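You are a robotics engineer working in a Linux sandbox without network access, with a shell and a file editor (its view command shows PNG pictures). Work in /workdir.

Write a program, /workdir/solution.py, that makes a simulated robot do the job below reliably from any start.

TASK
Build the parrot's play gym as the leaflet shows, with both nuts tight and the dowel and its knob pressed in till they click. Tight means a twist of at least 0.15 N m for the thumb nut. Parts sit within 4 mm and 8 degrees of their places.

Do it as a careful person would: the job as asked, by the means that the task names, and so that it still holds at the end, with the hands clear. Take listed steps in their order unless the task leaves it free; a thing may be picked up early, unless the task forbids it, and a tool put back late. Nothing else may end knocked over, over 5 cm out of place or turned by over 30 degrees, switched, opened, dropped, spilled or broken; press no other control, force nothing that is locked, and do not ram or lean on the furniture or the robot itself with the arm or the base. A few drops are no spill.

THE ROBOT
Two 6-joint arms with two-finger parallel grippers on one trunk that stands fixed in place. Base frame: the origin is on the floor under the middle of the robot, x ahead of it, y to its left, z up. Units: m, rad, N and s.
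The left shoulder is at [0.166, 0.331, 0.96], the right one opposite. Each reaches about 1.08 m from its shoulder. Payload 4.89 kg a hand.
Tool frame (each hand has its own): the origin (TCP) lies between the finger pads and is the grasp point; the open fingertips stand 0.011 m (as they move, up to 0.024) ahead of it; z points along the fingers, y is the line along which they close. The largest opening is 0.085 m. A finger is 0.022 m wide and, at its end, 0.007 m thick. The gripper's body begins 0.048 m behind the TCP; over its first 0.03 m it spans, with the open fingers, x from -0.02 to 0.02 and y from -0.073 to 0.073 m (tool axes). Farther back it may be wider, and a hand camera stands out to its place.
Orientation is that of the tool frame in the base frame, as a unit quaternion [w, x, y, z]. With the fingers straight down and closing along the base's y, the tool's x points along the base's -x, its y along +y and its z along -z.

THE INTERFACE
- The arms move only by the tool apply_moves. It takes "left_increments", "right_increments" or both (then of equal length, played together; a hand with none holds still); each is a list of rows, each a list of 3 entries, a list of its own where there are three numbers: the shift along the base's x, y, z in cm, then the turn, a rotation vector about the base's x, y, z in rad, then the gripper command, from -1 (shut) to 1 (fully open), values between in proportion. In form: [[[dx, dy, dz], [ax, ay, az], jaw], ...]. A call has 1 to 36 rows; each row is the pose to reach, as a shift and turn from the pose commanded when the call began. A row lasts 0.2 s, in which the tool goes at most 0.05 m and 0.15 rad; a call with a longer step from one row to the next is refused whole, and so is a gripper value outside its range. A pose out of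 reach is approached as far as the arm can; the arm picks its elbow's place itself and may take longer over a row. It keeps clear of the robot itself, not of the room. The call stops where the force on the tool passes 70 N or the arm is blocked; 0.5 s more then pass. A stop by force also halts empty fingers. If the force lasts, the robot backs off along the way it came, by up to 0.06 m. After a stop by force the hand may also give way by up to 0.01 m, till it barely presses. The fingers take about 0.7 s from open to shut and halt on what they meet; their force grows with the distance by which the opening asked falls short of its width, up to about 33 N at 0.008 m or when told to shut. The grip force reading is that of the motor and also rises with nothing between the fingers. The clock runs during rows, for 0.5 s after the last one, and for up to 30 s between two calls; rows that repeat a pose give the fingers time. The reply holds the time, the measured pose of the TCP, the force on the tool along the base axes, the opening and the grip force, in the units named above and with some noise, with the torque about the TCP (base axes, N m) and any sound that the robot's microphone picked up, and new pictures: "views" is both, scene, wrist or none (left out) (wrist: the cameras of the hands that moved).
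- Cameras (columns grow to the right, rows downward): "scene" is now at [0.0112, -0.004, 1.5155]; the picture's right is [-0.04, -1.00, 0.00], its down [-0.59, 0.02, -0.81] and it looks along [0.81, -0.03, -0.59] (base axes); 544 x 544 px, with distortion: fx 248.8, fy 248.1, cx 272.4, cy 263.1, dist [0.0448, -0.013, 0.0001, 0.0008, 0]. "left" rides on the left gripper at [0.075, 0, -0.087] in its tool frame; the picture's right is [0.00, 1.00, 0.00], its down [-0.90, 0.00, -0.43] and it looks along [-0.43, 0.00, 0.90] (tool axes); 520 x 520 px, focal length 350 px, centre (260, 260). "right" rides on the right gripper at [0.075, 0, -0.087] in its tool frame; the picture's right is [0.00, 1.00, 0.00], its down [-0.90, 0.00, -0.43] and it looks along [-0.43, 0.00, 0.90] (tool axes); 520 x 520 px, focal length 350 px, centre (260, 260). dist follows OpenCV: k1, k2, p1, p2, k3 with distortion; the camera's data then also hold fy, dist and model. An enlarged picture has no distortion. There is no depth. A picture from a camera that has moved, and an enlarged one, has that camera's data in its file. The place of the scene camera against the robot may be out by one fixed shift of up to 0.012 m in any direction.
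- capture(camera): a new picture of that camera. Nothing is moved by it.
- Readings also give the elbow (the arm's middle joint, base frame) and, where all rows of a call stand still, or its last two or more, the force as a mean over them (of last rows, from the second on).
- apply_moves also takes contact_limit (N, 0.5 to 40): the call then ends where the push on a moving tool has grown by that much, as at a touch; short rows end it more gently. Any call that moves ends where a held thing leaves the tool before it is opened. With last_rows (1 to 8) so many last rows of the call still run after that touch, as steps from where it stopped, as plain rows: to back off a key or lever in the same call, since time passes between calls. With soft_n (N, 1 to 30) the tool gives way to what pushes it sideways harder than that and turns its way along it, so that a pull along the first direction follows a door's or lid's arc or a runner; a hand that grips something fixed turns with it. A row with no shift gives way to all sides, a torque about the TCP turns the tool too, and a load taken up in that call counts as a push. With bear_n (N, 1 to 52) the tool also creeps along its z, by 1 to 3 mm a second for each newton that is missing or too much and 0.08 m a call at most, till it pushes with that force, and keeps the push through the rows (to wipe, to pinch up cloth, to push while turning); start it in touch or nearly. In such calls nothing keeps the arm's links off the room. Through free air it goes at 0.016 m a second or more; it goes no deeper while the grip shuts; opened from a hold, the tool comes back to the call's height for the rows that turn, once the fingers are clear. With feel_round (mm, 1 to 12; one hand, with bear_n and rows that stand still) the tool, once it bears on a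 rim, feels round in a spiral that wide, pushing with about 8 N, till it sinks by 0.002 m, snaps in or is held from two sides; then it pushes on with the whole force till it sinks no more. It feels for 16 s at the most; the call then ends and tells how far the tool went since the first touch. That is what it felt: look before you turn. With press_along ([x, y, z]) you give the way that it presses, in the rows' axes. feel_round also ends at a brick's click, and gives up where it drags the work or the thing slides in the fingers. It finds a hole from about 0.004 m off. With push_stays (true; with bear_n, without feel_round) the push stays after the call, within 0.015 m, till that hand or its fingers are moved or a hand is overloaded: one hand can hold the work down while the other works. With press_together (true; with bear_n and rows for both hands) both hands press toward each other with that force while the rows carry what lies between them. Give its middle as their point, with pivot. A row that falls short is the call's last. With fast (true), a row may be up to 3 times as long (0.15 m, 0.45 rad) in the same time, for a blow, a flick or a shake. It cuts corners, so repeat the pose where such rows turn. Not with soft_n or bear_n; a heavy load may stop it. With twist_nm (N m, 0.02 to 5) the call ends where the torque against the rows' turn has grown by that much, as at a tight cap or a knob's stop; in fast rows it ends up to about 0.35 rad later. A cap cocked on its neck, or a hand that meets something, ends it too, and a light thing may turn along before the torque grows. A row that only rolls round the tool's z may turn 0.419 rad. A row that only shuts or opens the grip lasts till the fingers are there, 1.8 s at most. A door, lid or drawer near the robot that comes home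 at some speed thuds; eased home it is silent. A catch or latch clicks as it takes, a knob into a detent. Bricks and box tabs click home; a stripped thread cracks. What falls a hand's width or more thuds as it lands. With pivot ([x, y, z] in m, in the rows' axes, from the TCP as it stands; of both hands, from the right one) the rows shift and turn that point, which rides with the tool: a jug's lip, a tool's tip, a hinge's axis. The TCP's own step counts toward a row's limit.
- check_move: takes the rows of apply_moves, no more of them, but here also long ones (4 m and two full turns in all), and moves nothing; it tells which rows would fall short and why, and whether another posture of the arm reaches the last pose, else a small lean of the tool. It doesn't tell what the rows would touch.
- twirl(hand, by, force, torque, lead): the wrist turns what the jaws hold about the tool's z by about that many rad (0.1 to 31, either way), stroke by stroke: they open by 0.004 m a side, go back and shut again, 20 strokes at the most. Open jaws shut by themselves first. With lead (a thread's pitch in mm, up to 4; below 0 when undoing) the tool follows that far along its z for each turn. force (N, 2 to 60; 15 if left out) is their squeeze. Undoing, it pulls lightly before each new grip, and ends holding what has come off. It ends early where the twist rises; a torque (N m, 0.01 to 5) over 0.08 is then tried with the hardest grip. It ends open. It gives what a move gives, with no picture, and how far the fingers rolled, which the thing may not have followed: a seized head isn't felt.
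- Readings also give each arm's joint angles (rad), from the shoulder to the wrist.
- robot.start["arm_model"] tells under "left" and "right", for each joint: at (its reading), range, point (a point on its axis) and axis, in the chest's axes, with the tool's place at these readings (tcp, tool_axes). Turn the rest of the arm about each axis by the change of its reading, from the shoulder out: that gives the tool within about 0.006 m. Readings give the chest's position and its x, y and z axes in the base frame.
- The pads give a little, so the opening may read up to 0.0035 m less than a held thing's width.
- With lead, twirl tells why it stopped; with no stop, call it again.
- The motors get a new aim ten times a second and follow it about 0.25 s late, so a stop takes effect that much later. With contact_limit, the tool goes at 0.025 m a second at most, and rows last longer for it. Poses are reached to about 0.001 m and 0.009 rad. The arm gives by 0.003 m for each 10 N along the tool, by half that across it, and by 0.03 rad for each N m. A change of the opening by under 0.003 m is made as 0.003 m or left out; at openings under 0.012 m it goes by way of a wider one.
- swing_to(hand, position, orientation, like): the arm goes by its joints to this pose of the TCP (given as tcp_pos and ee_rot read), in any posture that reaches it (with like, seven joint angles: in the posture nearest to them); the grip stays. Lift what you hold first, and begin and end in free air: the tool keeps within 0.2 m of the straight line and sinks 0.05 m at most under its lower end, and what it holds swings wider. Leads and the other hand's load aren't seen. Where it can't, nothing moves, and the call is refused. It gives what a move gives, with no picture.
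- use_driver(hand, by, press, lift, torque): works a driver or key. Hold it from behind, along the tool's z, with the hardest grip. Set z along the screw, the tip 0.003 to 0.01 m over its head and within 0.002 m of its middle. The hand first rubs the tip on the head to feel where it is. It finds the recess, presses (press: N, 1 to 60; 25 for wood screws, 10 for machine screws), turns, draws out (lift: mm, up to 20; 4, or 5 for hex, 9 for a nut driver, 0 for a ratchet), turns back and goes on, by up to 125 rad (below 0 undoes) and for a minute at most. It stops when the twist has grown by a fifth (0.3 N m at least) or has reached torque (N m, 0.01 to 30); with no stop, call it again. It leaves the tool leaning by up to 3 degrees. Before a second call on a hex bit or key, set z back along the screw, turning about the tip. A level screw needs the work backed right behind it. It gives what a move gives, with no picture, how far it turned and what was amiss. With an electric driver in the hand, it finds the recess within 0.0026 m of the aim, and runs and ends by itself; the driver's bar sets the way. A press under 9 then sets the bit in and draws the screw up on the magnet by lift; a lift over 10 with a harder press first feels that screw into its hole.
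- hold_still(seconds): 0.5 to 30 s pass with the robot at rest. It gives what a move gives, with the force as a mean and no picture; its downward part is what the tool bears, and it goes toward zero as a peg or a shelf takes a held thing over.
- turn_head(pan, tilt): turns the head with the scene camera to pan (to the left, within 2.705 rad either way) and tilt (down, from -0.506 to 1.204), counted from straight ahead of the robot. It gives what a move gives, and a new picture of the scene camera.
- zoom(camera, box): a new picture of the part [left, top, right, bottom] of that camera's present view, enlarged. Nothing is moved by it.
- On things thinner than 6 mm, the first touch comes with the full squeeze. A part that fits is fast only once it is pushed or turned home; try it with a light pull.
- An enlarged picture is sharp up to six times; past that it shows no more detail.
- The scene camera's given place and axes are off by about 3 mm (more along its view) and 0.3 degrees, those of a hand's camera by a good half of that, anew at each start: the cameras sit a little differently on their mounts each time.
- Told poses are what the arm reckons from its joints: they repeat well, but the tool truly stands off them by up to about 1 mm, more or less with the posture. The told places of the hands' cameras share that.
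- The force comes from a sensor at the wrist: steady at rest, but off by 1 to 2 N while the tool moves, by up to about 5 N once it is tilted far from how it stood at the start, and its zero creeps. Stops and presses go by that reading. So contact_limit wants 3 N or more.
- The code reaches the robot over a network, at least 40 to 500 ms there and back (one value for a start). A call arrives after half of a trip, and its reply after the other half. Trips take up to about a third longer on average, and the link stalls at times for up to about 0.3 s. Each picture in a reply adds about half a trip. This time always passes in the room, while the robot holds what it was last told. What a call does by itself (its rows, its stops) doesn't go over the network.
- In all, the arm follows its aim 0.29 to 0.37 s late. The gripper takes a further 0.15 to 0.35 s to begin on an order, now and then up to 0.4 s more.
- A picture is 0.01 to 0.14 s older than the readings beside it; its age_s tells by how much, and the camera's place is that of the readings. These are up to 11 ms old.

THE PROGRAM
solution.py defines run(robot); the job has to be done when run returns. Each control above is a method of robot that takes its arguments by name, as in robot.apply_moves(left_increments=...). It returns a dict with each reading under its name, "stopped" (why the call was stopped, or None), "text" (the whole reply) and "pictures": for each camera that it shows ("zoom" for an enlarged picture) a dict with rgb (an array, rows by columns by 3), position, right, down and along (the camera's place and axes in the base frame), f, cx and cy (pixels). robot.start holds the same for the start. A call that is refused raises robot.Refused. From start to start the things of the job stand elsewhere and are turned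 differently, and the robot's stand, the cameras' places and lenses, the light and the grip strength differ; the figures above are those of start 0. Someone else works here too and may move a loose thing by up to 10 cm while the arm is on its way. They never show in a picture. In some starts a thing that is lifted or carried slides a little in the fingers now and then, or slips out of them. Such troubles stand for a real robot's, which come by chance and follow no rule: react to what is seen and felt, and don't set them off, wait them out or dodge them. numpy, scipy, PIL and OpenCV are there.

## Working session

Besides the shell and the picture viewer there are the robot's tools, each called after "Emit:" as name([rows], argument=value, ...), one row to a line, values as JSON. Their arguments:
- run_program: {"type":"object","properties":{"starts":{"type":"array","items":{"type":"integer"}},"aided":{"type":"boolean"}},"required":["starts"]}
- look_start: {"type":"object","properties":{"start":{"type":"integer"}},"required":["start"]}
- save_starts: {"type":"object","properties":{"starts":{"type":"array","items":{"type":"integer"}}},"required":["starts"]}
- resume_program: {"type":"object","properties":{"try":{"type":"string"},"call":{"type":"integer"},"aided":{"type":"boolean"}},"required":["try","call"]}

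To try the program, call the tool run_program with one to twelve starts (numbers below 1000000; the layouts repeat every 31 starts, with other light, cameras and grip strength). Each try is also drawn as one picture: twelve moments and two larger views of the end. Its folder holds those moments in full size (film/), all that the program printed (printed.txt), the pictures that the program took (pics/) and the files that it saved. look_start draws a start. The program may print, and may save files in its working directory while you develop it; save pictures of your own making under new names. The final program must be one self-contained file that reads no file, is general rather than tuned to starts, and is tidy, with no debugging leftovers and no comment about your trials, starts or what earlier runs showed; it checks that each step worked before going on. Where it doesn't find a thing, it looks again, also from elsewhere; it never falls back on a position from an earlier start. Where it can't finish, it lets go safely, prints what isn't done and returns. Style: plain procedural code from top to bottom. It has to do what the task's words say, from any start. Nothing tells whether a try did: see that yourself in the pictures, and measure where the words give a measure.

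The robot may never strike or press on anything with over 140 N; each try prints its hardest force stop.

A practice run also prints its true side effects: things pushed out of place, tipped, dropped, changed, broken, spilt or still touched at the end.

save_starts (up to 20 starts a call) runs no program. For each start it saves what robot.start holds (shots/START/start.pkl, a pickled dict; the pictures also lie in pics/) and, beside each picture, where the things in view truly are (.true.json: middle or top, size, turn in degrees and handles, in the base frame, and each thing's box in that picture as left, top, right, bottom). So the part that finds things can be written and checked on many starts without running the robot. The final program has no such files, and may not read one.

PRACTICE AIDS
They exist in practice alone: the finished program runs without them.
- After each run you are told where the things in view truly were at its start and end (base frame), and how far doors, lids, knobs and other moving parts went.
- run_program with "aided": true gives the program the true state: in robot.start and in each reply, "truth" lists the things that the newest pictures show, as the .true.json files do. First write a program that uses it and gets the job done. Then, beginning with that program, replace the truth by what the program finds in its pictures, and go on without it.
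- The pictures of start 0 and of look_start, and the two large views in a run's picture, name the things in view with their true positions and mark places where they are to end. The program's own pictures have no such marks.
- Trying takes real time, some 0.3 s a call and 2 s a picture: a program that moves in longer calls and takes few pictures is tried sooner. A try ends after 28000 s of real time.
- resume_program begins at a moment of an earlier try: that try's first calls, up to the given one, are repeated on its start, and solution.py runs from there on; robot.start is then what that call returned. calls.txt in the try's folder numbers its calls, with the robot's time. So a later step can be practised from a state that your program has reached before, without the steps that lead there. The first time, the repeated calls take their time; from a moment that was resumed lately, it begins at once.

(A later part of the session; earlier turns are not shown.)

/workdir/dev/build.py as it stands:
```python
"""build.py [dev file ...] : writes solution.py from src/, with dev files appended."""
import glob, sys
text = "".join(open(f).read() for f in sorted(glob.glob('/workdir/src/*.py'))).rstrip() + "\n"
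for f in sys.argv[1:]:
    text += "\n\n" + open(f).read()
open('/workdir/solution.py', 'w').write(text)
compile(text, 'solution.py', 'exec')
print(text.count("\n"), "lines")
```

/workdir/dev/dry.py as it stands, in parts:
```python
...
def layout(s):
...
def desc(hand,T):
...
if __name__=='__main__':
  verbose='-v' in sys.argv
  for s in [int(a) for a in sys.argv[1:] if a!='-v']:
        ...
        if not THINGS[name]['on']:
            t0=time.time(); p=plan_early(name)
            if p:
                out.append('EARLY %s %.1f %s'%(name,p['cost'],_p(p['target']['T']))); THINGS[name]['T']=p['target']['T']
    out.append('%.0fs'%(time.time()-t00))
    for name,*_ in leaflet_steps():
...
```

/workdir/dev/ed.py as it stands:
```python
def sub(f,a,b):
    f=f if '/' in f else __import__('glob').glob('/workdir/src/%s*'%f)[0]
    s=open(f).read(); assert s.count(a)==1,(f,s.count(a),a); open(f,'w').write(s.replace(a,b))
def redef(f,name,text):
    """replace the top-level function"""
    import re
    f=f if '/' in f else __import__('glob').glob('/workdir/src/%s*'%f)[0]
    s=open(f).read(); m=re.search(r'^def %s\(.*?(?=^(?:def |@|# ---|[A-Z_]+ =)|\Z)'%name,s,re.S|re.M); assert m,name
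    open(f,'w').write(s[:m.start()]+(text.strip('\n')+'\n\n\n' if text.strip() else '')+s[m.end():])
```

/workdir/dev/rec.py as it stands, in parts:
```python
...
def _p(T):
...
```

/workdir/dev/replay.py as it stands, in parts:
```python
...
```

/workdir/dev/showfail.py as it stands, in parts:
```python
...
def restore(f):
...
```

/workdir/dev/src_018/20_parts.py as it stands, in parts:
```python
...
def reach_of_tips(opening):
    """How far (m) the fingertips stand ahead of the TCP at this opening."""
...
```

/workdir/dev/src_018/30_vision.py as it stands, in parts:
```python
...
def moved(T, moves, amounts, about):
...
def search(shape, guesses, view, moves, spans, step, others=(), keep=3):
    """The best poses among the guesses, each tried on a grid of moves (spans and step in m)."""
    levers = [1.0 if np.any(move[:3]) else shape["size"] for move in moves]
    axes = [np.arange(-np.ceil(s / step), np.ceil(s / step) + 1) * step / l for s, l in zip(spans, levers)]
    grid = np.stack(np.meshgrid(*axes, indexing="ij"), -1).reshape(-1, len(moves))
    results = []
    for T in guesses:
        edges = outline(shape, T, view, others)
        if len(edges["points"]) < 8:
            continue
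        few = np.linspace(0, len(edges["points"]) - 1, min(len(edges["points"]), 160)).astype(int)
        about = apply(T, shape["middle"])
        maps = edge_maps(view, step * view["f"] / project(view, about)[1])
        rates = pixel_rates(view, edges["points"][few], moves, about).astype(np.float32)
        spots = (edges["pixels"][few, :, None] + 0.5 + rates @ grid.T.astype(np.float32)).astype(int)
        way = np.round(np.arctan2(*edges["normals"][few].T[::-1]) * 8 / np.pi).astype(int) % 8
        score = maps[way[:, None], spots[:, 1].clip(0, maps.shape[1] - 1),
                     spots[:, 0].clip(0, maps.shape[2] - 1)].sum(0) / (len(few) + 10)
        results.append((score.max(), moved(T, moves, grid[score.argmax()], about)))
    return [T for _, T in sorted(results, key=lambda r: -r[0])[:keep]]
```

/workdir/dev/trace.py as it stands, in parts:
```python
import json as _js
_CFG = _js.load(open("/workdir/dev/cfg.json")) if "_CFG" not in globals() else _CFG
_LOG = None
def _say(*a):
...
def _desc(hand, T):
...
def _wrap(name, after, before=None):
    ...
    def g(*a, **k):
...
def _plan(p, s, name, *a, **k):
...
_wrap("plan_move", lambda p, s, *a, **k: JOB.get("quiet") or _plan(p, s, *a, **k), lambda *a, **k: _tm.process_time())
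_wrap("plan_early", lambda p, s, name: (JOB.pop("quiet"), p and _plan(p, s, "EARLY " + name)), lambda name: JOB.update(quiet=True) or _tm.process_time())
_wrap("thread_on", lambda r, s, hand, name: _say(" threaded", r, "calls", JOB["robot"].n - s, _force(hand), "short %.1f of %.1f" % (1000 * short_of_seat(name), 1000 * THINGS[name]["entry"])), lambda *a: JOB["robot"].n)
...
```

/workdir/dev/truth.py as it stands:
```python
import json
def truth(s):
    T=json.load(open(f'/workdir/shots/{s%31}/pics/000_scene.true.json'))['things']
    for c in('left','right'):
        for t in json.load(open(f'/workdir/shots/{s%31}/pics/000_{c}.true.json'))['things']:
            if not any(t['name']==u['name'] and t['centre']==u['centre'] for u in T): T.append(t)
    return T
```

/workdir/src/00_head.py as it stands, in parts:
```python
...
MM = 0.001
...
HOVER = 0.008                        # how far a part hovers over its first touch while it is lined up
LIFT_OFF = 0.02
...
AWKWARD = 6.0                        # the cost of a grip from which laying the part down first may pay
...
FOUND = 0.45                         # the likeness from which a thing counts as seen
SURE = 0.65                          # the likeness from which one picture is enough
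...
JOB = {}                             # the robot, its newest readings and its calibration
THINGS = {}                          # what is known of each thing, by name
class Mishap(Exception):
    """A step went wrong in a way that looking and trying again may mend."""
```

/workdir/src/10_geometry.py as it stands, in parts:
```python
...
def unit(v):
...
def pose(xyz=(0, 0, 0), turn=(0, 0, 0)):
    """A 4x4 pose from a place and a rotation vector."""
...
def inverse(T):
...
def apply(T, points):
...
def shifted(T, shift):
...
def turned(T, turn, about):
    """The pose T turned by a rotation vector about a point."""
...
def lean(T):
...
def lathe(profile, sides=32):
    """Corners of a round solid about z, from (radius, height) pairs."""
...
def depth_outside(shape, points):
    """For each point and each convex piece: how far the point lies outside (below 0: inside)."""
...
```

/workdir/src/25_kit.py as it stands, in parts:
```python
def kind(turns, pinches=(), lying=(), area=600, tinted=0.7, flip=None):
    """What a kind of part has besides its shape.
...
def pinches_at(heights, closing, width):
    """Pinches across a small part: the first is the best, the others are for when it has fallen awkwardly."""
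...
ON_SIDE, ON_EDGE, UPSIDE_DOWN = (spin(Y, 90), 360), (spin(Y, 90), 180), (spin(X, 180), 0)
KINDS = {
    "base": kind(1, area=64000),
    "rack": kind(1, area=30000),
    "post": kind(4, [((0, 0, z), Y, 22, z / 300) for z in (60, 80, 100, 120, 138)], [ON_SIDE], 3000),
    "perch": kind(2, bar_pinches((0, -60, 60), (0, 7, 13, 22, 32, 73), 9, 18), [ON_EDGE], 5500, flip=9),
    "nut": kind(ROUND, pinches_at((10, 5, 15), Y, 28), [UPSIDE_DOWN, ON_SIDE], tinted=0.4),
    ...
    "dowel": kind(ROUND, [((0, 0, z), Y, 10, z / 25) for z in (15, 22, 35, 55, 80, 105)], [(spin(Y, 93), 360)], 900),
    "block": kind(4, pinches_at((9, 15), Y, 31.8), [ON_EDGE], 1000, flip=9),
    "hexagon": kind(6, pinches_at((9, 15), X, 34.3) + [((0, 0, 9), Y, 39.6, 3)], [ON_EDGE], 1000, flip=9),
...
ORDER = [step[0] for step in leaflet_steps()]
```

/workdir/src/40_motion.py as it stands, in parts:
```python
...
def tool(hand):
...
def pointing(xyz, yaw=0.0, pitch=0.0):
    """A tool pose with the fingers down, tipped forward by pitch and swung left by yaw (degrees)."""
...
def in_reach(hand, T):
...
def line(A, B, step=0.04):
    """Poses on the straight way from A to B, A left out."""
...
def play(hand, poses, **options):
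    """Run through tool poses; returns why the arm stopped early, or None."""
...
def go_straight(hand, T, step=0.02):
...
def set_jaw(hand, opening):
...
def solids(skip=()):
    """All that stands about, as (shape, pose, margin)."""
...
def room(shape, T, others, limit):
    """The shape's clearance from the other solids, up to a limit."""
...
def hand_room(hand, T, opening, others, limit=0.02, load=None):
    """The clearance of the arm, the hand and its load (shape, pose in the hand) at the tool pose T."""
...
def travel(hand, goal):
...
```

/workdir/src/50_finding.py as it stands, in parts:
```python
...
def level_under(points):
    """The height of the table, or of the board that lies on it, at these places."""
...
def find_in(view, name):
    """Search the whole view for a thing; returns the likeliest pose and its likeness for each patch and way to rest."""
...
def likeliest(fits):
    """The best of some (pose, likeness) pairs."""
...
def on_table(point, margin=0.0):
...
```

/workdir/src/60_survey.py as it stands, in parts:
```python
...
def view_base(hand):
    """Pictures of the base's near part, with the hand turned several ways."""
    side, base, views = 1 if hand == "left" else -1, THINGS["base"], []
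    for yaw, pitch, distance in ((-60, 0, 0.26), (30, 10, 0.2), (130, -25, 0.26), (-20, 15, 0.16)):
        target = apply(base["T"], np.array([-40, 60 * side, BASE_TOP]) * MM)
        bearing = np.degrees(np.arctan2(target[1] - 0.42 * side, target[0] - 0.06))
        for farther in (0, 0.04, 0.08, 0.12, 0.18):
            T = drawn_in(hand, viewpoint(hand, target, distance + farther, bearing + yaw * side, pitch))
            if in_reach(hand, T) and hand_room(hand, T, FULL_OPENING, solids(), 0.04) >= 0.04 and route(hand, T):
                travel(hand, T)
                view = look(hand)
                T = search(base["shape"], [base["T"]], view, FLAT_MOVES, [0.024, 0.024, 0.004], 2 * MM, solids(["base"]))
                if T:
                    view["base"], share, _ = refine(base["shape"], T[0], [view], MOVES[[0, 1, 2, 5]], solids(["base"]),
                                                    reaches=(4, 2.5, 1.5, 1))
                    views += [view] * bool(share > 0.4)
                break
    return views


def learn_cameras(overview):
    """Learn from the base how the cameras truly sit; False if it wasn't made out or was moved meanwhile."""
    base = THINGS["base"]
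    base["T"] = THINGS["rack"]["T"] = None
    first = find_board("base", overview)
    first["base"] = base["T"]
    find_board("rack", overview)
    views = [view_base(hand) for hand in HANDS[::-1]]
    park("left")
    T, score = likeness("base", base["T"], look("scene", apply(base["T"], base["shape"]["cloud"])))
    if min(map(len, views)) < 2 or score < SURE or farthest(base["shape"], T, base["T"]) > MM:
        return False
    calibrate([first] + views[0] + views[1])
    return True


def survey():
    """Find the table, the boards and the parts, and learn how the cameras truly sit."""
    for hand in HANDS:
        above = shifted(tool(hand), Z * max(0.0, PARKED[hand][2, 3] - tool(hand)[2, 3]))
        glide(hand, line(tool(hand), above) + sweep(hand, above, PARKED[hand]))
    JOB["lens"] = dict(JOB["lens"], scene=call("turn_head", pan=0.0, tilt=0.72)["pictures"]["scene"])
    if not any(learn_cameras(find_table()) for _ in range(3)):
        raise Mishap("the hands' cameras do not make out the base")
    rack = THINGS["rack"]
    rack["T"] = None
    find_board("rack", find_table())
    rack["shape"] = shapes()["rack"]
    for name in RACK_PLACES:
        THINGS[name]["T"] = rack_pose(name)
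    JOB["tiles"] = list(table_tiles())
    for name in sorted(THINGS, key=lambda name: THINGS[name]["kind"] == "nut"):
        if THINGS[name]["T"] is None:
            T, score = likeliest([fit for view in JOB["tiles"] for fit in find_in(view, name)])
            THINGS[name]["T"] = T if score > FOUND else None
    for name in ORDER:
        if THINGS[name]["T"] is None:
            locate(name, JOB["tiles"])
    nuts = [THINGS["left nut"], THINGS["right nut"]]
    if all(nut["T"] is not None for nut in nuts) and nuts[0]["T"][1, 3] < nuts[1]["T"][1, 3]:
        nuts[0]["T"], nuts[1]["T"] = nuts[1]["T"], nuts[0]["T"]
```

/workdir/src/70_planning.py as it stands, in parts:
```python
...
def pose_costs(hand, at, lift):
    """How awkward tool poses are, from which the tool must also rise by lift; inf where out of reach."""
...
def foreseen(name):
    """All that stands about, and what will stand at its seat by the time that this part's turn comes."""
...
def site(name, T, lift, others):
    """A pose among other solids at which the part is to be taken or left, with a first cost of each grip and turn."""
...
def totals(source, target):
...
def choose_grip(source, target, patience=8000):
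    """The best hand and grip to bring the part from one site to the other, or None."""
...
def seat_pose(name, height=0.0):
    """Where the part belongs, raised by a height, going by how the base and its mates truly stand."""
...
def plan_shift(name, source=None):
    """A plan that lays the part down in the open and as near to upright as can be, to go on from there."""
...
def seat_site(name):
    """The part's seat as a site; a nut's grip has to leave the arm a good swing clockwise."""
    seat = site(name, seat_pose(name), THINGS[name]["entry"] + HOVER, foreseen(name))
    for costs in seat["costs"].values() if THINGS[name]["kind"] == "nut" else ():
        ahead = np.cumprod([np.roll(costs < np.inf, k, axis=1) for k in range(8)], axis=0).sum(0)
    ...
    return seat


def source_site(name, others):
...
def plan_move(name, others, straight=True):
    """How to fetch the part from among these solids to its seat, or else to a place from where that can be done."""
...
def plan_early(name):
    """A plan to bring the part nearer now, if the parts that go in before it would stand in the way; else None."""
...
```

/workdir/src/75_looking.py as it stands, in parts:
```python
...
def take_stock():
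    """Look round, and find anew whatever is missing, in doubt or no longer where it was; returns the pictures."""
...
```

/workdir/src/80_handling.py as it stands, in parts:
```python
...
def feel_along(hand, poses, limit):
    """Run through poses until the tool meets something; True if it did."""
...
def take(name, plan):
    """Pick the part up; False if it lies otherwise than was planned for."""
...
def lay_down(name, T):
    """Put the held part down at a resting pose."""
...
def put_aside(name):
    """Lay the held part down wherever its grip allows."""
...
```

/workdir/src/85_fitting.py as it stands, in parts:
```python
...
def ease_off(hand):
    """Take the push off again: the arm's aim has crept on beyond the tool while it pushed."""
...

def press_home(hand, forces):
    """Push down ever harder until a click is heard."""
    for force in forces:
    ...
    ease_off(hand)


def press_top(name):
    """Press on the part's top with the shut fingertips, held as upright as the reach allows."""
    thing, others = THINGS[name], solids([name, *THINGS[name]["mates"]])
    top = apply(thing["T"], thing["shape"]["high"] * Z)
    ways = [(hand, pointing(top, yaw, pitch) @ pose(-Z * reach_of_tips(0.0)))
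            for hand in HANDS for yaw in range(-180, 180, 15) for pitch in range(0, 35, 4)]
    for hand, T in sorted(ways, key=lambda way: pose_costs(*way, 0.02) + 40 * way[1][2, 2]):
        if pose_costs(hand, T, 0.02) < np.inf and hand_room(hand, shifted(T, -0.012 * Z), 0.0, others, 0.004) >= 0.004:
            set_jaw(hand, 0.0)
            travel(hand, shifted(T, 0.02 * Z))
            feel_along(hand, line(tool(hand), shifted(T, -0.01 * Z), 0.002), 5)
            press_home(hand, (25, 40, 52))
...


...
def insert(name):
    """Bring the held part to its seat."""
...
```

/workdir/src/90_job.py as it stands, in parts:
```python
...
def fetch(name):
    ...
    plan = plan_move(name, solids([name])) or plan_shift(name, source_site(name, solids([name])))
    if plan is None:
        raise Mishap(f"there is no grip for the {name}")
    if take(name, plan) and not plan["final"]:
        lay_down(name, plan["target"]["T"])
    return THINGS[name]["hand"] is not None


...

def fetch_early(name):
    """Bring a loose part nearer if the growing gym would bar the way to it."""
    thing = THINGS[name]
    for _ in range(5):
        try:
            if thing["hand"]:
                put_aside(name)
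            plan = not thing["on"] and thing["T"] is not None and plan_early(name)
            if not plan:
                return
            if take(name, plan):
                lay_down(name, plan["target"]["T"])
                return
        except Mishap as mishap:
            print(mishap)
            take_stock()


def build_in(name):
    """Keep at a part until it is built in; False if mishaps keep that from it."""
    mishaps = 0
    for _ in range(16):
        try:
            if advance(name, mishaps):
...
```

```bash
cd /workdir; cat > /tmp/e1.py <<'E'
import sys; sys.path.insert(0,'/workdir/dev')
from ed import *
sub('30','''        results.append((score.max(), moved(T, moves, grid[score.argmax()], about)))
''','''        for _ in range(1 + (keep - 1) // len(guesses)):
            best = grid[score.argmax()]
            results.append((score.max(), moved(T, moves, best, about)))
            score[np.linalg.norm((grid - best) * levers, axis=1) < 2.5 * step] = 0
''')
sub('60','[0.024, 0.024, 0.004]','[0.034, 0.034, 0.004]')
sub('60','score < SURE or farthest','score < 0.3 or farthest')
sub('60','''    for name in sorted(THINGS, key=lambda name: THINGS[name]["kind"] == "nut"):
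        if THINGS[name]["T"] is None:
            T, score = likeliest([fit for view in JOB["tiles"] for fit in find_in(view, name)])
            THINGS[name]["T"] = T if score > FOUND else None
''','''    for name in ORDER:
        if THINGS[name]["T"] is None:
            T, score = likeliest([fit for view in JOB["tiles"] for fit in find_in(view, name)])
            THINGS[name]["T"] = T if score > SURE else None
''')
s=open('/workdir/src/70_planning.py').read().rstrip('\n')
s+='''


def fingertip_poses(points, edge):
    """Poses (hand, tool pose) with the shut fingertips on one of the points, the most upright first.

    edge is how far from their middle, towards their lower edge, they are to touch."""
    poses = [(hand, pointing(point, yaw, pitch) @ pose((-edge * (pitch > 0), 0, -reach_of_tips(0.0))))
             for hand in HANDS for point in points for yaw in range(-180, 180, 15) for pitch in range(0, 60, 4)]
    costs = np.array([pose_costs(hand, T, LIFT_OFF) + 40 * T[2, 2] for hand, T in poses])
    return [poses[k] for k in np.argsort(costs) if costs[k] < np.inf]


def slides(name):
    """Clear ways for a loose part over the level on which it lies, those that end best for a grip first."""
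    shape, T, others = THINGS[name]["shape"], THINGS[name]["T"], solids([name])
    middle, foot, found = apply(T, shape["middle"]), apply(T, shape["cloud"])[:, 2].min(), []
    beside = [solid for solid in others if apply(solid[1], solid[0]["cloud"])[:, 2].max() > foot + 0.004]
    need = room(shape, T, beside, 0.003) - MM
    for shift, yaw in itertools.product(lathe([(0.001, 0), (0.03, 0), (0.06, 0), (0.1, 0)], 12), (0, 0.6, -0.6, 1.2, -1.2)):
        path = [shifted(turned(T, share * yaw * Z, middle), share * shift) for share in np.linspace(0, 1, 21)]
        if (on_table(middle + shift, 0.05) and level_under(middle + shift) == level_under(middle)
                and all(room(shape, U, beside, 0.003) >= need for U in path[::-1])):
            end = site(name, path[-1], LIFT_OFF, others)
            found.append((min(totals(end, end).min(), 30) - 150 * room(shape, path[-1], beside, 0.04) + abs(yaw), path, end))
    return [way[1:] for way in sorted(found, key=lambda way: way[0])]


def plan_drag(name):
    """How to slide a part that no grip can lift to where one can: the hand, its poses and where the part ends."""
    shape, T, others = THINGS[name]["shape"], THINGS[name]["T"], solids([name])
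    skin = apply(T, shape["skin"])
    tops = skin[(depth_outside(shape, apply(inverse(T), skin - 0.004 * Z)).min(1) < -0.003)
                & (depth_outside(shape, apply(inverse(T), skin + MM * Z)).min(1) > 0.8 * MM)]
    tops = tops[np.argsort(tops @ [1, 1, 0])][len(tops) // 10::1 + len(tops) // 5]

    def clear(hand, at):
        return in_reach(hand, at) and hand_room(hand, at, 0.0, others, 0.003) >= 0.003

    touches = list(itertools.islice((touch for touch in fingertip_poses(tops, 0.01)[::3] if clear(*touch)), 150))
    for path, end in slides(name)[:20]:
        if choose_grip(end, end, 500):
            for hand, at in touches:
                poses = [U @ inverse(T) @ at for U in path]
                if all(clear(hand, U) for U in poses[::-2] + [shifted(poses[k], Z * LIFT_OFF) for k in (0, -1)]):
                    return hand, poses, path[-1]
    return None


'''
open('/workdir/src/70_planning.py','w').write(s)
redef('85','press_top','''
def press_top(name):
    """Press on the part's top with the shut fingertips, held as upright as the reach allows."""
    thing, others = THINGS[name], solids([name, *THINGS[name]["mates"]])
    for hand, T in fingertip_poses([apply(thing["T"], thing["shape"]["high"] * Z)], 0.0):
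        if lean(T) > 145 and hand_room(hand, shifted(T, -0.012 * Z), 0.0, others, 0.004) >= 0.004:
            touch(hand, T)
            press_home(hand, (25, 40, 52))
            go_straight(hand, shifted(T, Z * LIFT_OFF))
            return
''')
sub('85','''def press_home(hand, forces):''','''def touch(hand, T):
    """Set the shut fingertips down on what is expected under them at the tool pose T."""
    set_jaw(hand, 0.0)
    travel(hand, shifted(T, Z * LIFT_OFF))
    feel_along(hand, line(tool(hand), shifted(T, -0.01 * Z), 0.002), 5)


def drag(name):
    """Slide the part under the fingertips to where it can be gripped."""
    plan = plan_drag(name)
    if plan is None:
        raise Mishap(f"there is no grip for the {name}")
    hand, poses, T = plan
    touch(hand, poses[0])
    sunk = Z * (tool(hand) - poses[0])[2, 3]
    play(hand, [shifted(U, sunk) for U in poses], bear_n=5, press_along=[0, 0, -1])
    THINGS[name].update(T=T, doubt=True)
    ease_off(hand)
    go_straight(hand, shifted(tool(hand), Z * LIFT_OFF))


def press_home(hand, forces):''')
sub('90','''    if plan is None:
        raise Mishap(f"there is no grip for the {name}")
    if take(name, plan) and not plan["final"]:''','''    if plan is None:
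        drag(name)
        take_stock()
    elif take(name, plan) and not plan["final"]:''')
E
python /tmp/e1.py; cat > dev/d1.py <<'E'
from showfail import *
def go(name):
    th=THINGS[name]; out=[]; t0=time.time()
    for _ in range(5):
        p=plan_move(name,solids([name])) or plan_shift(name,source_site(name,solids([name])))
        if p is None:
            t1=time.time(); d=plan_drag(name)
            if d is None: out.append('FAIL'); break
            out.append('DRAG %s %s %s>%s %.0fs'%(d[0],desc(d[0],d[1][0]),_p(th['T']),_p(d[2]),time.time()-t1)); th['T']=d[2]; continue
        out.append('%s c%.1f %s>%s%s'%(p['hand'][0],p['cost'],desc(p['hand'],p['take'])[:3],desc(p['hand'],p['leave'])[:3],'' if p['final'] else ' l%.0f'%lean(p['target']['T'])))
        th['T']=p['target']['T']
        if p['final']: break
    print(name,' ; '.join(out),'%.0fs'%(time.time()-t0),flush=True)
layout(15); go('green rung')
for f in sorted(glob.glob('dev/fail_*')): print(f); go(restore(f))
E
OMP_NUM_THREADS=1 python dev/d1.py; python dev/showfail.py dev/fail_*
```

```text
Traceback (most recent call last):
  File "/workdir/dev/d1.py", line 14, in <module>
    layout(15); go('green rung')
                ~~^^^^^^^^^^^^^^
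  File "/workdir/dev/d1.py", line 9, in go
    out.append('DRAG %s %s %s>%s %.0fs'%(d[0],desc(d[0],d[1][0]),_p(th['T']),_p(d[2]),time.time()-t1)); th['T']=d[2]; continue
                                                                 ^^
NameError: name '_p' is not defined. Did you mean: '_'?
```

```bash
cd /workdir; sed -i '1a from dry import _p' dev/d1.py; OMP_NUM_THREADS=1 python dev/d1.py; python dev/showfail.py dev/fail_*
```

```text
green rung DRAG left t20 a-15 undr s0.799 (1013.0 112.0 749.5 y179.0 l0.0)>(1012.5 112.9 749.5 y-146.6 l0.0) 2s ; l c5.5 t31>t31 l0 ; l c1.1 t0 >t0  5s
dev/fail_0_15.pkl
green rung FAIL 3s
dev/fail_1_16.pkl
dowel FAIL 19s
dev/fail_1_25.pkl
left ladder side DRAG left t0 a-0 undr s0.730 (875.8 178.4 771.0 y138.9 l90.0)>(775.8 178.4 771.0 y138.9 l90.0) 2s ; l c7.7 t20>t70 l0 ; l c0.9 t10>t10 5s
dev/fail_1_3.pkl
right ladder side DRAG left t0 a-0 undr s0.657 (774.5 252.8 771.0 y-88.9 l90.0)>(696.6 332.9 771.0 y-123.3 l90.0) 2s ; l c9.5 t20>t70 l0 ; l c0.9 t10>t10 3s
dev/fail_2_22.pkl
left post DRAG left t0 a90 undr s0.726 (876.5 446.0 772.0 y-24.2 l90.0)>(876.5 506.0 772.0 y-24.2 l90.0) 2s ; l c4.6 t0 >t0  l90 ; l c3.3 t40>t50 10s
dev/fail_2_6.pkl
red block FAIL 33s
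```

View /workdir/dev/a.png

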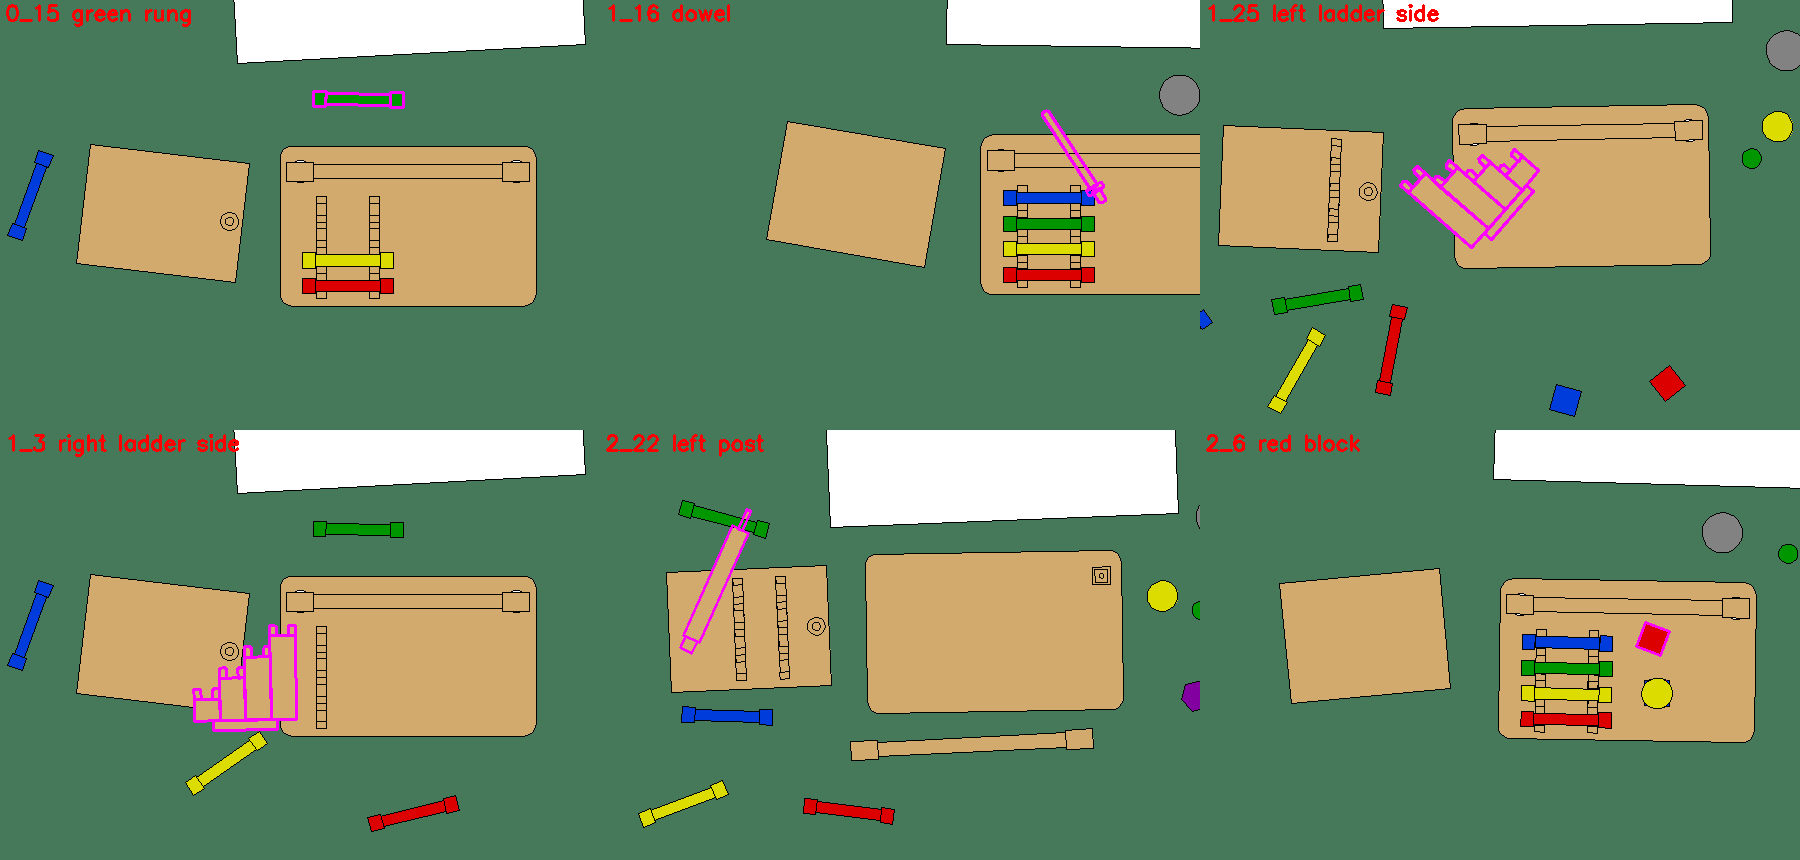

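```bash
cd /workdir; cat > dev/d2.py <<'E'
from showfail import *
from dry import _p
for f in ['dev/fail_2_6.pkl','dev/fail_1_16.pkl']:
    name=restore(f)
    shape, T, others = THINGS[name]["shape"], THINGS[name]["T"], solids([name])
    skin = apply(T, shape["skin"])
    tops = skin[(depth_outside(shape, apply(inverse(T), skin - 0.004 * Z)).min(1) < -0.003)
                & (depth_outside(shape, apply(inverse(T), skin + MM * Z)).min(1) > 0.8 * MM)]
    print(name,_p(T),len(tops))
    tops = tops[np.argsort(tops @ [1, 1, 0])][len(tops) // 10::1 + len(tops) // 5]
    print(tops)
    def clear(hand, at):
        return in_reach(hand, at) and hand_room(hand, at, 0.0, others, 0.003) >= 0.003
    t0=time.time(); fp=fingertip_poses(tops, 0.01); print(len(fp),time.time()-t0)
    touches=[t for t in fp if clear(*t)]; print(len(touches),time.time()-t0,[h[0]+desc(h,t) for h,t in touches[::max(1,len(touches)//12)]])
    sl=slides(name); print(len(sl),time.time()-t0)
    for path,end in sl[:30]:
        t0=time.time(); c=choose_grip(end,end,500)
        n=sum(all(clear(h,U@inverse(T)@at) for U in path[::-2]) for h,at in touches[::max(1,len(touches)//100)])
        print(_p(path[-1]),c and round(c['cost'],1),n,round(time.time()-t0,1))
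E
OMP_NUM_THREADS=1 python dev/d2.py
```

```text
red block (876.2 -6.4 765.0 y70.6 l0.0) 64
[[ 0.8737 -0.0186  0.783 ]
 [ 0.8673 -0.0051  0.783 ]
 [ 0.8861 -0.0155  0.783 ]
 [ 0.8796 -0.002   0.783 ]
 [ 0.8874 -0.001   0.783 ]]
1396 0.9034218788146973
7 2.519047498703003 ['rt20 a15 undr s0.724', 'lt20 a15 undr s0.762', 'rt24 a15 undr s0.721', 'rt24 a30 undr s0.719', 'lt24 a15 undr s0.760', 'lt24 a30 undr s0.766', 'rt32 a60 undr s0.710']
167 3.711615800857544
(826.2 -93.0 765.0 y70.6 l0.0) 2.1 0 2.2
(902.2 -21.4 765.0 y70.6 l0.0) None 0 0.4
(906.2 -6.4 765.0 y70.6 l0.0) None 0 0.4
(891.2 -32.4 765.0 y70.6 l0.0) None 0 0.5
(826.2 -93.0 765.0 y105.0 l0.0) 2.0 0 1.9
(826.2 -93.0 765.0 y36.2 l0.0) 2.3 0 1.6
(891.2 -32.4 765.0 y105.0 l0.0) 5.2 0 1.4
(891.2 -32.4 765.0 y36.2 l0.0) None 0 0.7
(928.1 -36.4 765.0 y70.6 l0.0) None 0 0.4
(936.2 -6.4 765.0 y70.6 l0.0) None 0 0.3
(902.2 -21.4 765.0 y105.0 l0.0) None 0 0.4
(928.1 -36.4 765.0 y105.0 l0.0) None 0 0.4
(906.2 -6.4 765.0 y105.0 l0.0) None 0 0.4
(902.2 -21.4 765.0 y36.2 l0.0) None 0 0.5
(826.2 -93.0 765.0 y1.9 l0.0) 2.3 0 1.6
(906.2 -6.4 765.0 y36.2 l0.0) None 0 0.7
(928.1 -36.4 765.0 y36.2 l0.0) None 0 0.4
(826.2 -93.0 765.0 y139.4 l0.0) 2.1 0 2.0
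(891.2 -32.4 765.0 y1.9 l0.0) 5.4 0 0.7
(876.2 -36.4 765.0 y70.6 l0.0) None 4 0.8
(936.2 -6.4 765.0 y105.0 l0.0) None 0 0.3
(891.2 -32.4 765.0 y139.4 l0.0) None 0 0.6
(936.2 -6.4 765.0 y36.2 l0.0) None 0 0.4
(928.1 -36.4 765.0 y1.9 l0.0) None 0 0.5
(902.2 -21.4 765.0 y1.9 l0.0) None 0 0.6
(906.2 -6.4 765.0 y1.9 l0.0) None 0 0.6
(902.2 -21.4 765.0 y139.4 l0.0) None 0 0.6
(906.2 -6.4 765.0 y139.4 l0.0) None 0 0.5
(928.1 -36.4 765.0 y139.4 l0.0) None 0 0.4
(877.2 -6.4 765.0 y105.0 l0.0) None 0 0.7
dowel (898.2 -60.7 777.2 y-146.8 l95.0) 72
[[ 0.908  -0.0543  0.7812]
 [ 0.9282 -0.0415  0.7791]
 [ 0.9484 -0.0286  0.777 ]
 [ 0.9686 -0.0158  0.7748]
 [ 0.9888 -0.0029  0.7727]]
703 0.962578535079956
0 1.5391027927398682 []
79 3.85445499420166
(848.2 -147.3 777.2 y-146.8 l95.0) 2.0 0 0.2
(898.2 -120.7 777.2 y-146.8 l95.0) 5.7 0 0.7
(839.8 -117.8 777.2 y178.8 l95.0) 4.8 0 1.5
(889.8 -91.2 777.2 y178.8 l95.0) None 0 0.7
(921.8 -140.2 777.2 y-112.5 l95.0) None 0 0.6
(936.8 -106.2 777.2 y-112.5 l95.0) None 0 0.4
(898.2 -160.7 777.2 y-146.8 l95.0) 6.9 0 0.7
(947.8 -95.2 777.2 y-112.5 l95.0) None 0 0.3
(913.2 -86.7 777.2 y-146.8 l95.0) None 0 0.5
(868.2 -112.6 777.2 y-146.8 l95.0) 4.5 0 0.8
(859.8 -83.2 777.2 y178.8 l95.0) None 0 0.9
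(898.2 -90.7 777.2 y-146.8 l95.0) None 0 0.6
(921.8 -110.2 777.2 y-112.5 l95.0) None 0 0.6
(947.8 -65.2 777.2 y-112.5 l95.0) None 0 0.3
(849.5 -88.8 777.2 y144.4 l95.0) None 0 1.0
(924.2 -75.7 777.2 y-146.8 l95.0) None 0 0.4
(967.3 -109.0 777.2 y-78.1 l95.0) None 0 0.2
(883.2 -86.7 777.2 y-146.8 l95.0) None 0 0.7
(921.8 -81.2 777.2 y-112.5 l95.0) None 0 0.4
(921.3 -81.1 777.2 y-112.5 l95.0) None 0 0.4
(922.3 -81.1 777.2 y-112.5 l95.0) None 0 0.4
(920.9 -80.7 777.2 y-112.5 l95.0) None 0 0.4
(922.7 -80.7 777.2 y-112.5 l95.0) None 0 0.4
(978.3 -98.0 777.2 y-78.1 l95.0) None 0 0.1
(920.8 -80.2 777.2 y-112.5 l95.0) None 0 0.4
(922.8 -80.2 777.2 y-112.5 l95.0) None 0 0.4
(922.7 -79.7 777.2 y-112.5 l95.0) None 0 0.4
(871.8 -166.8 777.2 y-112.5 l95.0) 5.0 0 1.0
(906.8 -106.2 777.2 y-112.5 l95.0) 7.2 0 0.7
(920.9 -79.7 777.2 y-112.5 l95.0) None 0 0.4
```

```bash
cd /workdir; cat > /tmp/e1.py <<'E'
import sys; sys.path.insert(0,'/workdir/dev')
from ed import *
sub('70','range(0, 60, 4)]','range(0, 72, 4)]')
sub('70','''    for shift, yaw in itertools.product(lathe([(0.001, 0), (0.03, 0), (0.06, 0), (0.1, 0)], 12), (0, 0.6, -0.6, 1.2, -1.2)):
''','''    shifts = [0 * X, *lathe([(0.03, 0), (0.06, 0), (0.1, 0)], 12)]
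    for shift, yaw in list(itertools.product(shifts, (0, 0.6, -0.6, 1.2, -1.2)))[1:]:
''')
sub('70','''    touches = list(itertools.islice((touch for touch in fingertip_poses(tops, 0.01)[::3] if clear(*touch)), 150))
    for path, end in slides(name)[:20]:
        if choose_grip(end, end, 500):
            for hand, at in touches:
                poses = [U @ inverse(T) @ at for U in path]
                if all(clear(hand, U) for U in poses[::-2] + [shifted(poses[k], Z * LIFT_OFF) for k in (0, -1)]):
                    return hand, poses, path[-1]
    return None
''','''    touches, fallback = [touch for touch in fingertip_poses(tops, 0.01) if clear(*touch)], None
    for path, end in slides(name)[:40]:
        for hand, at in touches[::1 + len(touches) // 100]:
            poses = [U @ inverse(T) @ at for U in path]
            if all(clear(hand, U) for U in poses[::-2] + [shifted(poses[k], Z * LIFT_OFF) for k in (0, -1)]):
                if choose_grip(end, end, 500):
                    return hand, poses, path[-1]
                fallback = fallback or (hand, poses, path[-1])
                break
    return fallback
''')
redef('70','plan_early','')
redef('85','drag','''
def drag(name):
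    """Slide the part under the fingertips to where it can be gripped; False if there is no way to."""
    plan = plan_drag(name)
    if plan is None:
        return False
    hand, poses, T = plan
    touch(hand, poses[0])
    THINGS[name].update(T=T, doubt=True)
    sunk = Z * (tool(hand) - poses[0])[2, 3]
    play(hand, [shifted(U, sunk) for U in poses], bear_n=5, press_along=[0, 0, -1])
    ease_off(hand)
    go_straight(hand, shifted(tool(hand), Z * LIFT_OFF))
    take_stock()
    return True
''')
sub('90','''    if plan is None:
        drag(name)
        take_stock()
    elif take(name, plan) and not plan["final"]:''','''    if plan is None and not drag(name):
        for thing in THINGS.values():
            if thing["T"] is not None and not thing["on"] and thing["kind"] in KINDS:
                thing["doubt"] = np.linalg.norm((thing["T"] - THINGS[name]["T"])[:3, 3]) < 0.08
        raise Mishap(f"there is no grip for the {name}")
    if plan and take(name, plan) and not plan["final"]:''')
redef('90','fetch_early','''
def fetch_early(name):
    """Bring a loose part nearer now if the parts that go in before it would bar the way to it."""
    thing = THINGS[name]
    for _ in range(6):
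        try:
            if thing["hand"]:
                put_aside(name)
            if thing["on"] or thing["T"] is None:
                return
            later = plan_move(name, foreseen(name))
            if later and later["cost"] < AWKWARD:
                return
            plan = plan_move(name, solids([name]), straight=False)
            if later and (plan is None or plan["cost"] + 2 > later["cost"]) or not (plan or drag(name)):
                return
            if plan and take(name, plan):
                lay_down(name, plan["target"]["T"])
                return
        except Mishap as mishap:
            print(mishap)
            take_stock()
''')
s=open('/workdir/dev/trace.py').read()
s=s.replace('''_wrap("plan_early", lambda p, s, name: (JOB.pop("quiet"), p and _plan(p, s, "EARLY " + name)), lambda name: JOB.update(quiet=True) or _tm.process_time())''','''_wrap("fetch_early", lambda p, s, name: JOB.pop("quiet"), lambda name: JOB.update(quiet=True))
_wrap("take", None, lambda name, plan: JOB.get("quiet") and _plan(plan, _tm.process_time(), "EARLY " + name))
_wrap("plan_drag", lambda p, s, name: _say("plan DRAG", name, p and (p[0], _desc(p[0], p[1][0]), _p(THINGS[name]["T"]), _p(p[2]))))''')
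open('/workdir/dev/trace.py','w').write(s)
s=open('/workdir/dev/dry.py').read()
s=s.replace('''            t0=time.time(); p=plan_early(name)
            if p:
                out.append('EARLY %s %.1f %s'%(name,p['cost'],_p(p['target']['T']))); THINGS[name]['T']=p['target']['T']
''','''            fetch_early(name)
''').replace('''  verbose=''','''  def _ld(name,T): out.append('EARLY %s %s'%(name,_p(T))); THINGS[name]['T']=T
  def _dr(name):
    d=plan_drag(name); out.append('DRAG %s %s'%(name,d and _p(d[2])))
    if d: THINGS[name]['T']=d[2]
    return bool(d)
  g.update(take=lambda *a:True,lay_down=_ld,drag=_dr)
  verbose=''')
open('/workdir/dev/dry.py','w').write(s)
E
python /tmp/e1.py; OMP_NUM_THREADS=1 python dev/d1.py & OMP_NUM_THREADS=1 python dev/dry.py 0 1 2 3 4 5 6 7 8 9 10 11 12 13 14 15 16 17 18 19; wait
```

```text
green rung DRAG left t20 a-15 undr s0.799 (1013.0 112.0 749.5 y179.0 l0.0)>(1013.0 112.0 749.5 y-146.6 l0.0) 3s ; l c5.5 t30>t30 l0 ; l c1.1 t0 >t0  6s
dev/fail_0_15.pkl
green rung DRAG left t60 a-75 undr s0.800 (1013.0 112.0 749.5 y179.0 l0.0)>(1013.0 82.0 749.5 y179.0 l0.0) 2s ; FAIL 5s
dev/fail_1_16.pkl
dowel FAIL 11s
dev/fail_1_25.pkl
left ladder side DRAG left t0 a-0 undr s0.730 (875.8 178.4 771.0 y138.9 l90.0)>(775.8 178.4 771.0 y138.9 l90.0) 4s ; l c7.7 t20>t70 l0 ; l c0.9 t10>t10 8s
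dev/fail_1_3.pkl
right ladder side DRAG left t0 a-0 undr s0.657 (774.5 252.8 771.0 y-88.9 l90.0)>(696.6 332.9 771.0 y-123.3 l90.0) 4s ; l c9.5 t20>t70 l0 ; l c0.9 t10>t10 6s
dev/fail_2_22.pkl
left post DRAG left t0 a-45 undr s0.726 (876.5 446.0 772.0 y-24.2 l90.0)>(876.5 506.0 772.0 y-24.2 l90.0) 3s ; l c4.6 t0 >t0  l90 ; l c3.3 t40>t50 13s
0 (889.0 73.0 740.0 y0.0 l0.0) 60s ['DRAG blue rung (1026.0 419.0 749.5 y-32.0 l0.0)', 'DRAG blue rung (1026.0 479.0 749.5 y2.4 l0.0)', 'DRAG blue rung (976.0 565.6 749.5 y71.1 l0.0)', '37s', 'stage left nut 5.5']
dev/fail_2_6.pkl
red block DRAG right t60 a60 undr s0.657 (876.2 -6.4 765.0 y70.6 l0.0)>(826.2 -93.0 765.0 y70.6 l0.0) 6s ; r c2.1 t0 >t0  22s
1 (847.0 60.0 740.0 y1.0 l0.0) 56s ['EARLY yellow rung (675.0 -175.0 749.5 y60.0 l0.0)', '29s', 'stage left nut 3.8']
2 (878.0 -36.0 740.0 y-7.0 l0.0) 46s ['24s']
3 (884.0 118.0 740.0 y-4.0 l0.0) 37s ['19s', 'stage perch 4.1', 'stage left nut 4.8', 'stage blue rung 3.2']
4 (861.0 86.0 740.0 y9.0 l0.0) 52s ['DRAG red block (1074.0 -350.0 740.0 y82.4 l0.0)', '24s', 'stage left nut 4.6']
5 (823.0 -26.0 740.0 y0.0 l0.0) 59s ['30s']
6 (849.0 26.0 740.0 y-1.0 l0.0) 77s ['38s']
7 (883.0 70.0 740.0 y-3.0 l0.0) 36s ['18s', 'stage perch 4.1']
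8 (874.0 46.0 740.0 y2.0 l0.0) 75s ['DRAG green rung (1056.0 350.0 749.5 y26.0 l0.0)', 'DRAG green rung None', '43s', 'stage green rung 5.3']
9 (904.0 83.0 740.0 y1.0 l0.0) 22s ['11s', 'stage perch 4.2']
Still running in the background as job /tmp/bash_jobs.1000/fd1ed44ee393 (pid 5499).
```

```bash
sleep 420; cat /tmp/bash_jobs.1000/fd1ed44ee393/stdout | tail -11
```

```text
8 (874.0 46.0 740.0 y2.0 l0.0) 75s ['DRAG green rung (1056.0 350.0 749.5 y26.0 l0.0)', 'DRAG green rung None', '43s', 'stage green rung 5.3']
9 (904.0 83.0 740.0 y1.0 l0.0) 22s ['11s', 'stage perch 4.2']
10 (836.0 65.0 740.0 y-2.0 l0.0) 67s ['35s', 'stage left nut 3.8']
11 (856.0 81.0 740.0 y0.0 l0.0) 46s ['24s']
12 (851.0 121.0 740.0 y3.0 l0.0) 42s ['DRAG blue block (1005.4 -283.0 740.0 y-118.0 l0.0)', '22s']
13 (855.0 81.0 740.0 y2.0 l0.0) 34s ['18s', 'stage left nut 4.5']
14 (885.0 67.0 740.0 y1.0 l0.0) 27s ['DRAG green rung (1026.0 505.0 749.5 y-126.2 l0.0)', '14s', 'stage left nut 4.7']
15 (855.0 50.0 740.0 y0.0 l0.0) 83s ['DRAG green rung (1013.0 112.0 749.5 y-146.6 l0.0)', 'EARLY green rung (650.0 -75.0 749.5 y30.0 l0.0)', '49s', 'stage left nut 4.3']
16 (853.0 15.0 740.0 y-10.0 l0.0) 65s ['DRAG blue rung (990.0 193.4 749.5 y46.0 l0.0)', '39s', 'stage left nut 6.3', 'stage blue rung 4.9']
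17 (869.0 -76.0 740.0 y0.0 l0.0) 47s ['EARLY front cup (675.0 75.0 740.0 y0.0 l0.0)', '29s', 'stage right post 6.9', 'stage left nut 5.3']
18 (861.0 -52.0 740.0 y7.0 l0.0) 54s ['EARLY green knob (675.0 100.0 740.0 y0.0 l0.0)', '22s', 'stage right post 8.8']
```

```bash
cd /workdir; cat > /tmp/e1.py <<'E'
import sys; sys.path.insert(0,'/workdir/dev')
from ed import *
redef('70','foreseen','''
def foreseen(name, meanwhile=True):
    """What will stand about when this part's turn comes; with meanwhile, also what stands about until then."""
    earlier = [part for part in ORDER[:ORDER.index(name)] if not THINGS[part]["done"]]
    return (solids([name] + ([] if meanwhile else earlier))
            + [(THINGS[part]["shape"], seat_pose(part), 0.0) for part in earlier])
''')
sub('90','plan_move(name, foreseen(name))','plan_move(name, foreseen(name, meanwhile=False))')
sub('70','THINGS[name]["entry"] + HOVER, foreseen(name))','THINGS[name]["entry"] + HOVER, foreseen(name, meanwhile=False))')
sub('25','''    "block": kind(4, pinches_at((9, 15), Y, 31.8), [ON_EDGE], 1000, flip=9),''','''    "block": kind(4, pinches_at((9, 15), Y, 31.8) + [((0, 0, 9), unit(X + Y), 43.6, 4)], [ON_EDGE], 1000, flip=9),''')
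E
python /tmp/e1.py; OMP_NUM_THREADS=1 python dev/dry.py 0 4 8  & OMP_NUM_THREADS=1 python dev/dry.py 12 14 16 19; wait
```

```text
0 (889.0 73.0 740.0 y0.0 l0.0) 49s ['24s', 'stage left nut 5.5', 'stage blue rung 4.7']
12 (851.0 121.0 740.0 y3.0 l0.0) 57s ['30s', 'blue block 7.5']
14 (885.0 67.0 740.0 y1.0 l0.0) 26s ['11s', 'stage left nut 4.7']
4 (861.0 86.0 740.0 y9.0 l0.0) 55s ['25s', 'stage left nut 4.6', 'red block 8.4']
16 (853.0 15.0 740.0 y-10.0 l0.0) 65s ['36s', 'stage left nut 6.3', 'stage blue rung 4.8']
8 (874.0 46.0 740.0 y2.0 l0.0) 61s ['30s', 'stage green rung 4.4']
19 (879.0 53.0 740.0 y4.0 l0.0) 26s ['13s']
```

```bash
cd /workdir; echo '{}' > dev/cfg.json; python dev/build.py dev/rec.py dev/trace.py dev/t_steps.py; python -c "import ast;ast.parse(open('solution.py').read())"; grep -n "meanwhile\|unit(X + Y)" src/*.py
```

```text
2336 lines
src/25_kit.py:36:    "block": kind(4, pinches_at((9, 15), Y, 31.8) + [((0, 0, 9), unit(X + Y), 43.6, 4)], [ON_EDGE], 1000, flip=9),
src/60_survey.py:151:    """Learn from the base how the cameras truly sit; False if it wasn't made out or was moved meanwhile."""
src/70_planning.py:42:def foreseen(name, meanwhile=True):
src/70_planning.py:43:    """What will stand about when this part's turn comes; with meanwhile, also what stands about until then."""
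src/70_planning.py:45:    return (solids([name] + ([] if meanwhile else earlier))
src/70_planning.py:209:    seat = site(name, seat_pose(name), THINGS[name]["entry"] + HOVER, foreseen(name, meanwhile=False))
src/90_job.py:62:            later = plan_move(name, foreseen(name, meanwhile=False))
```

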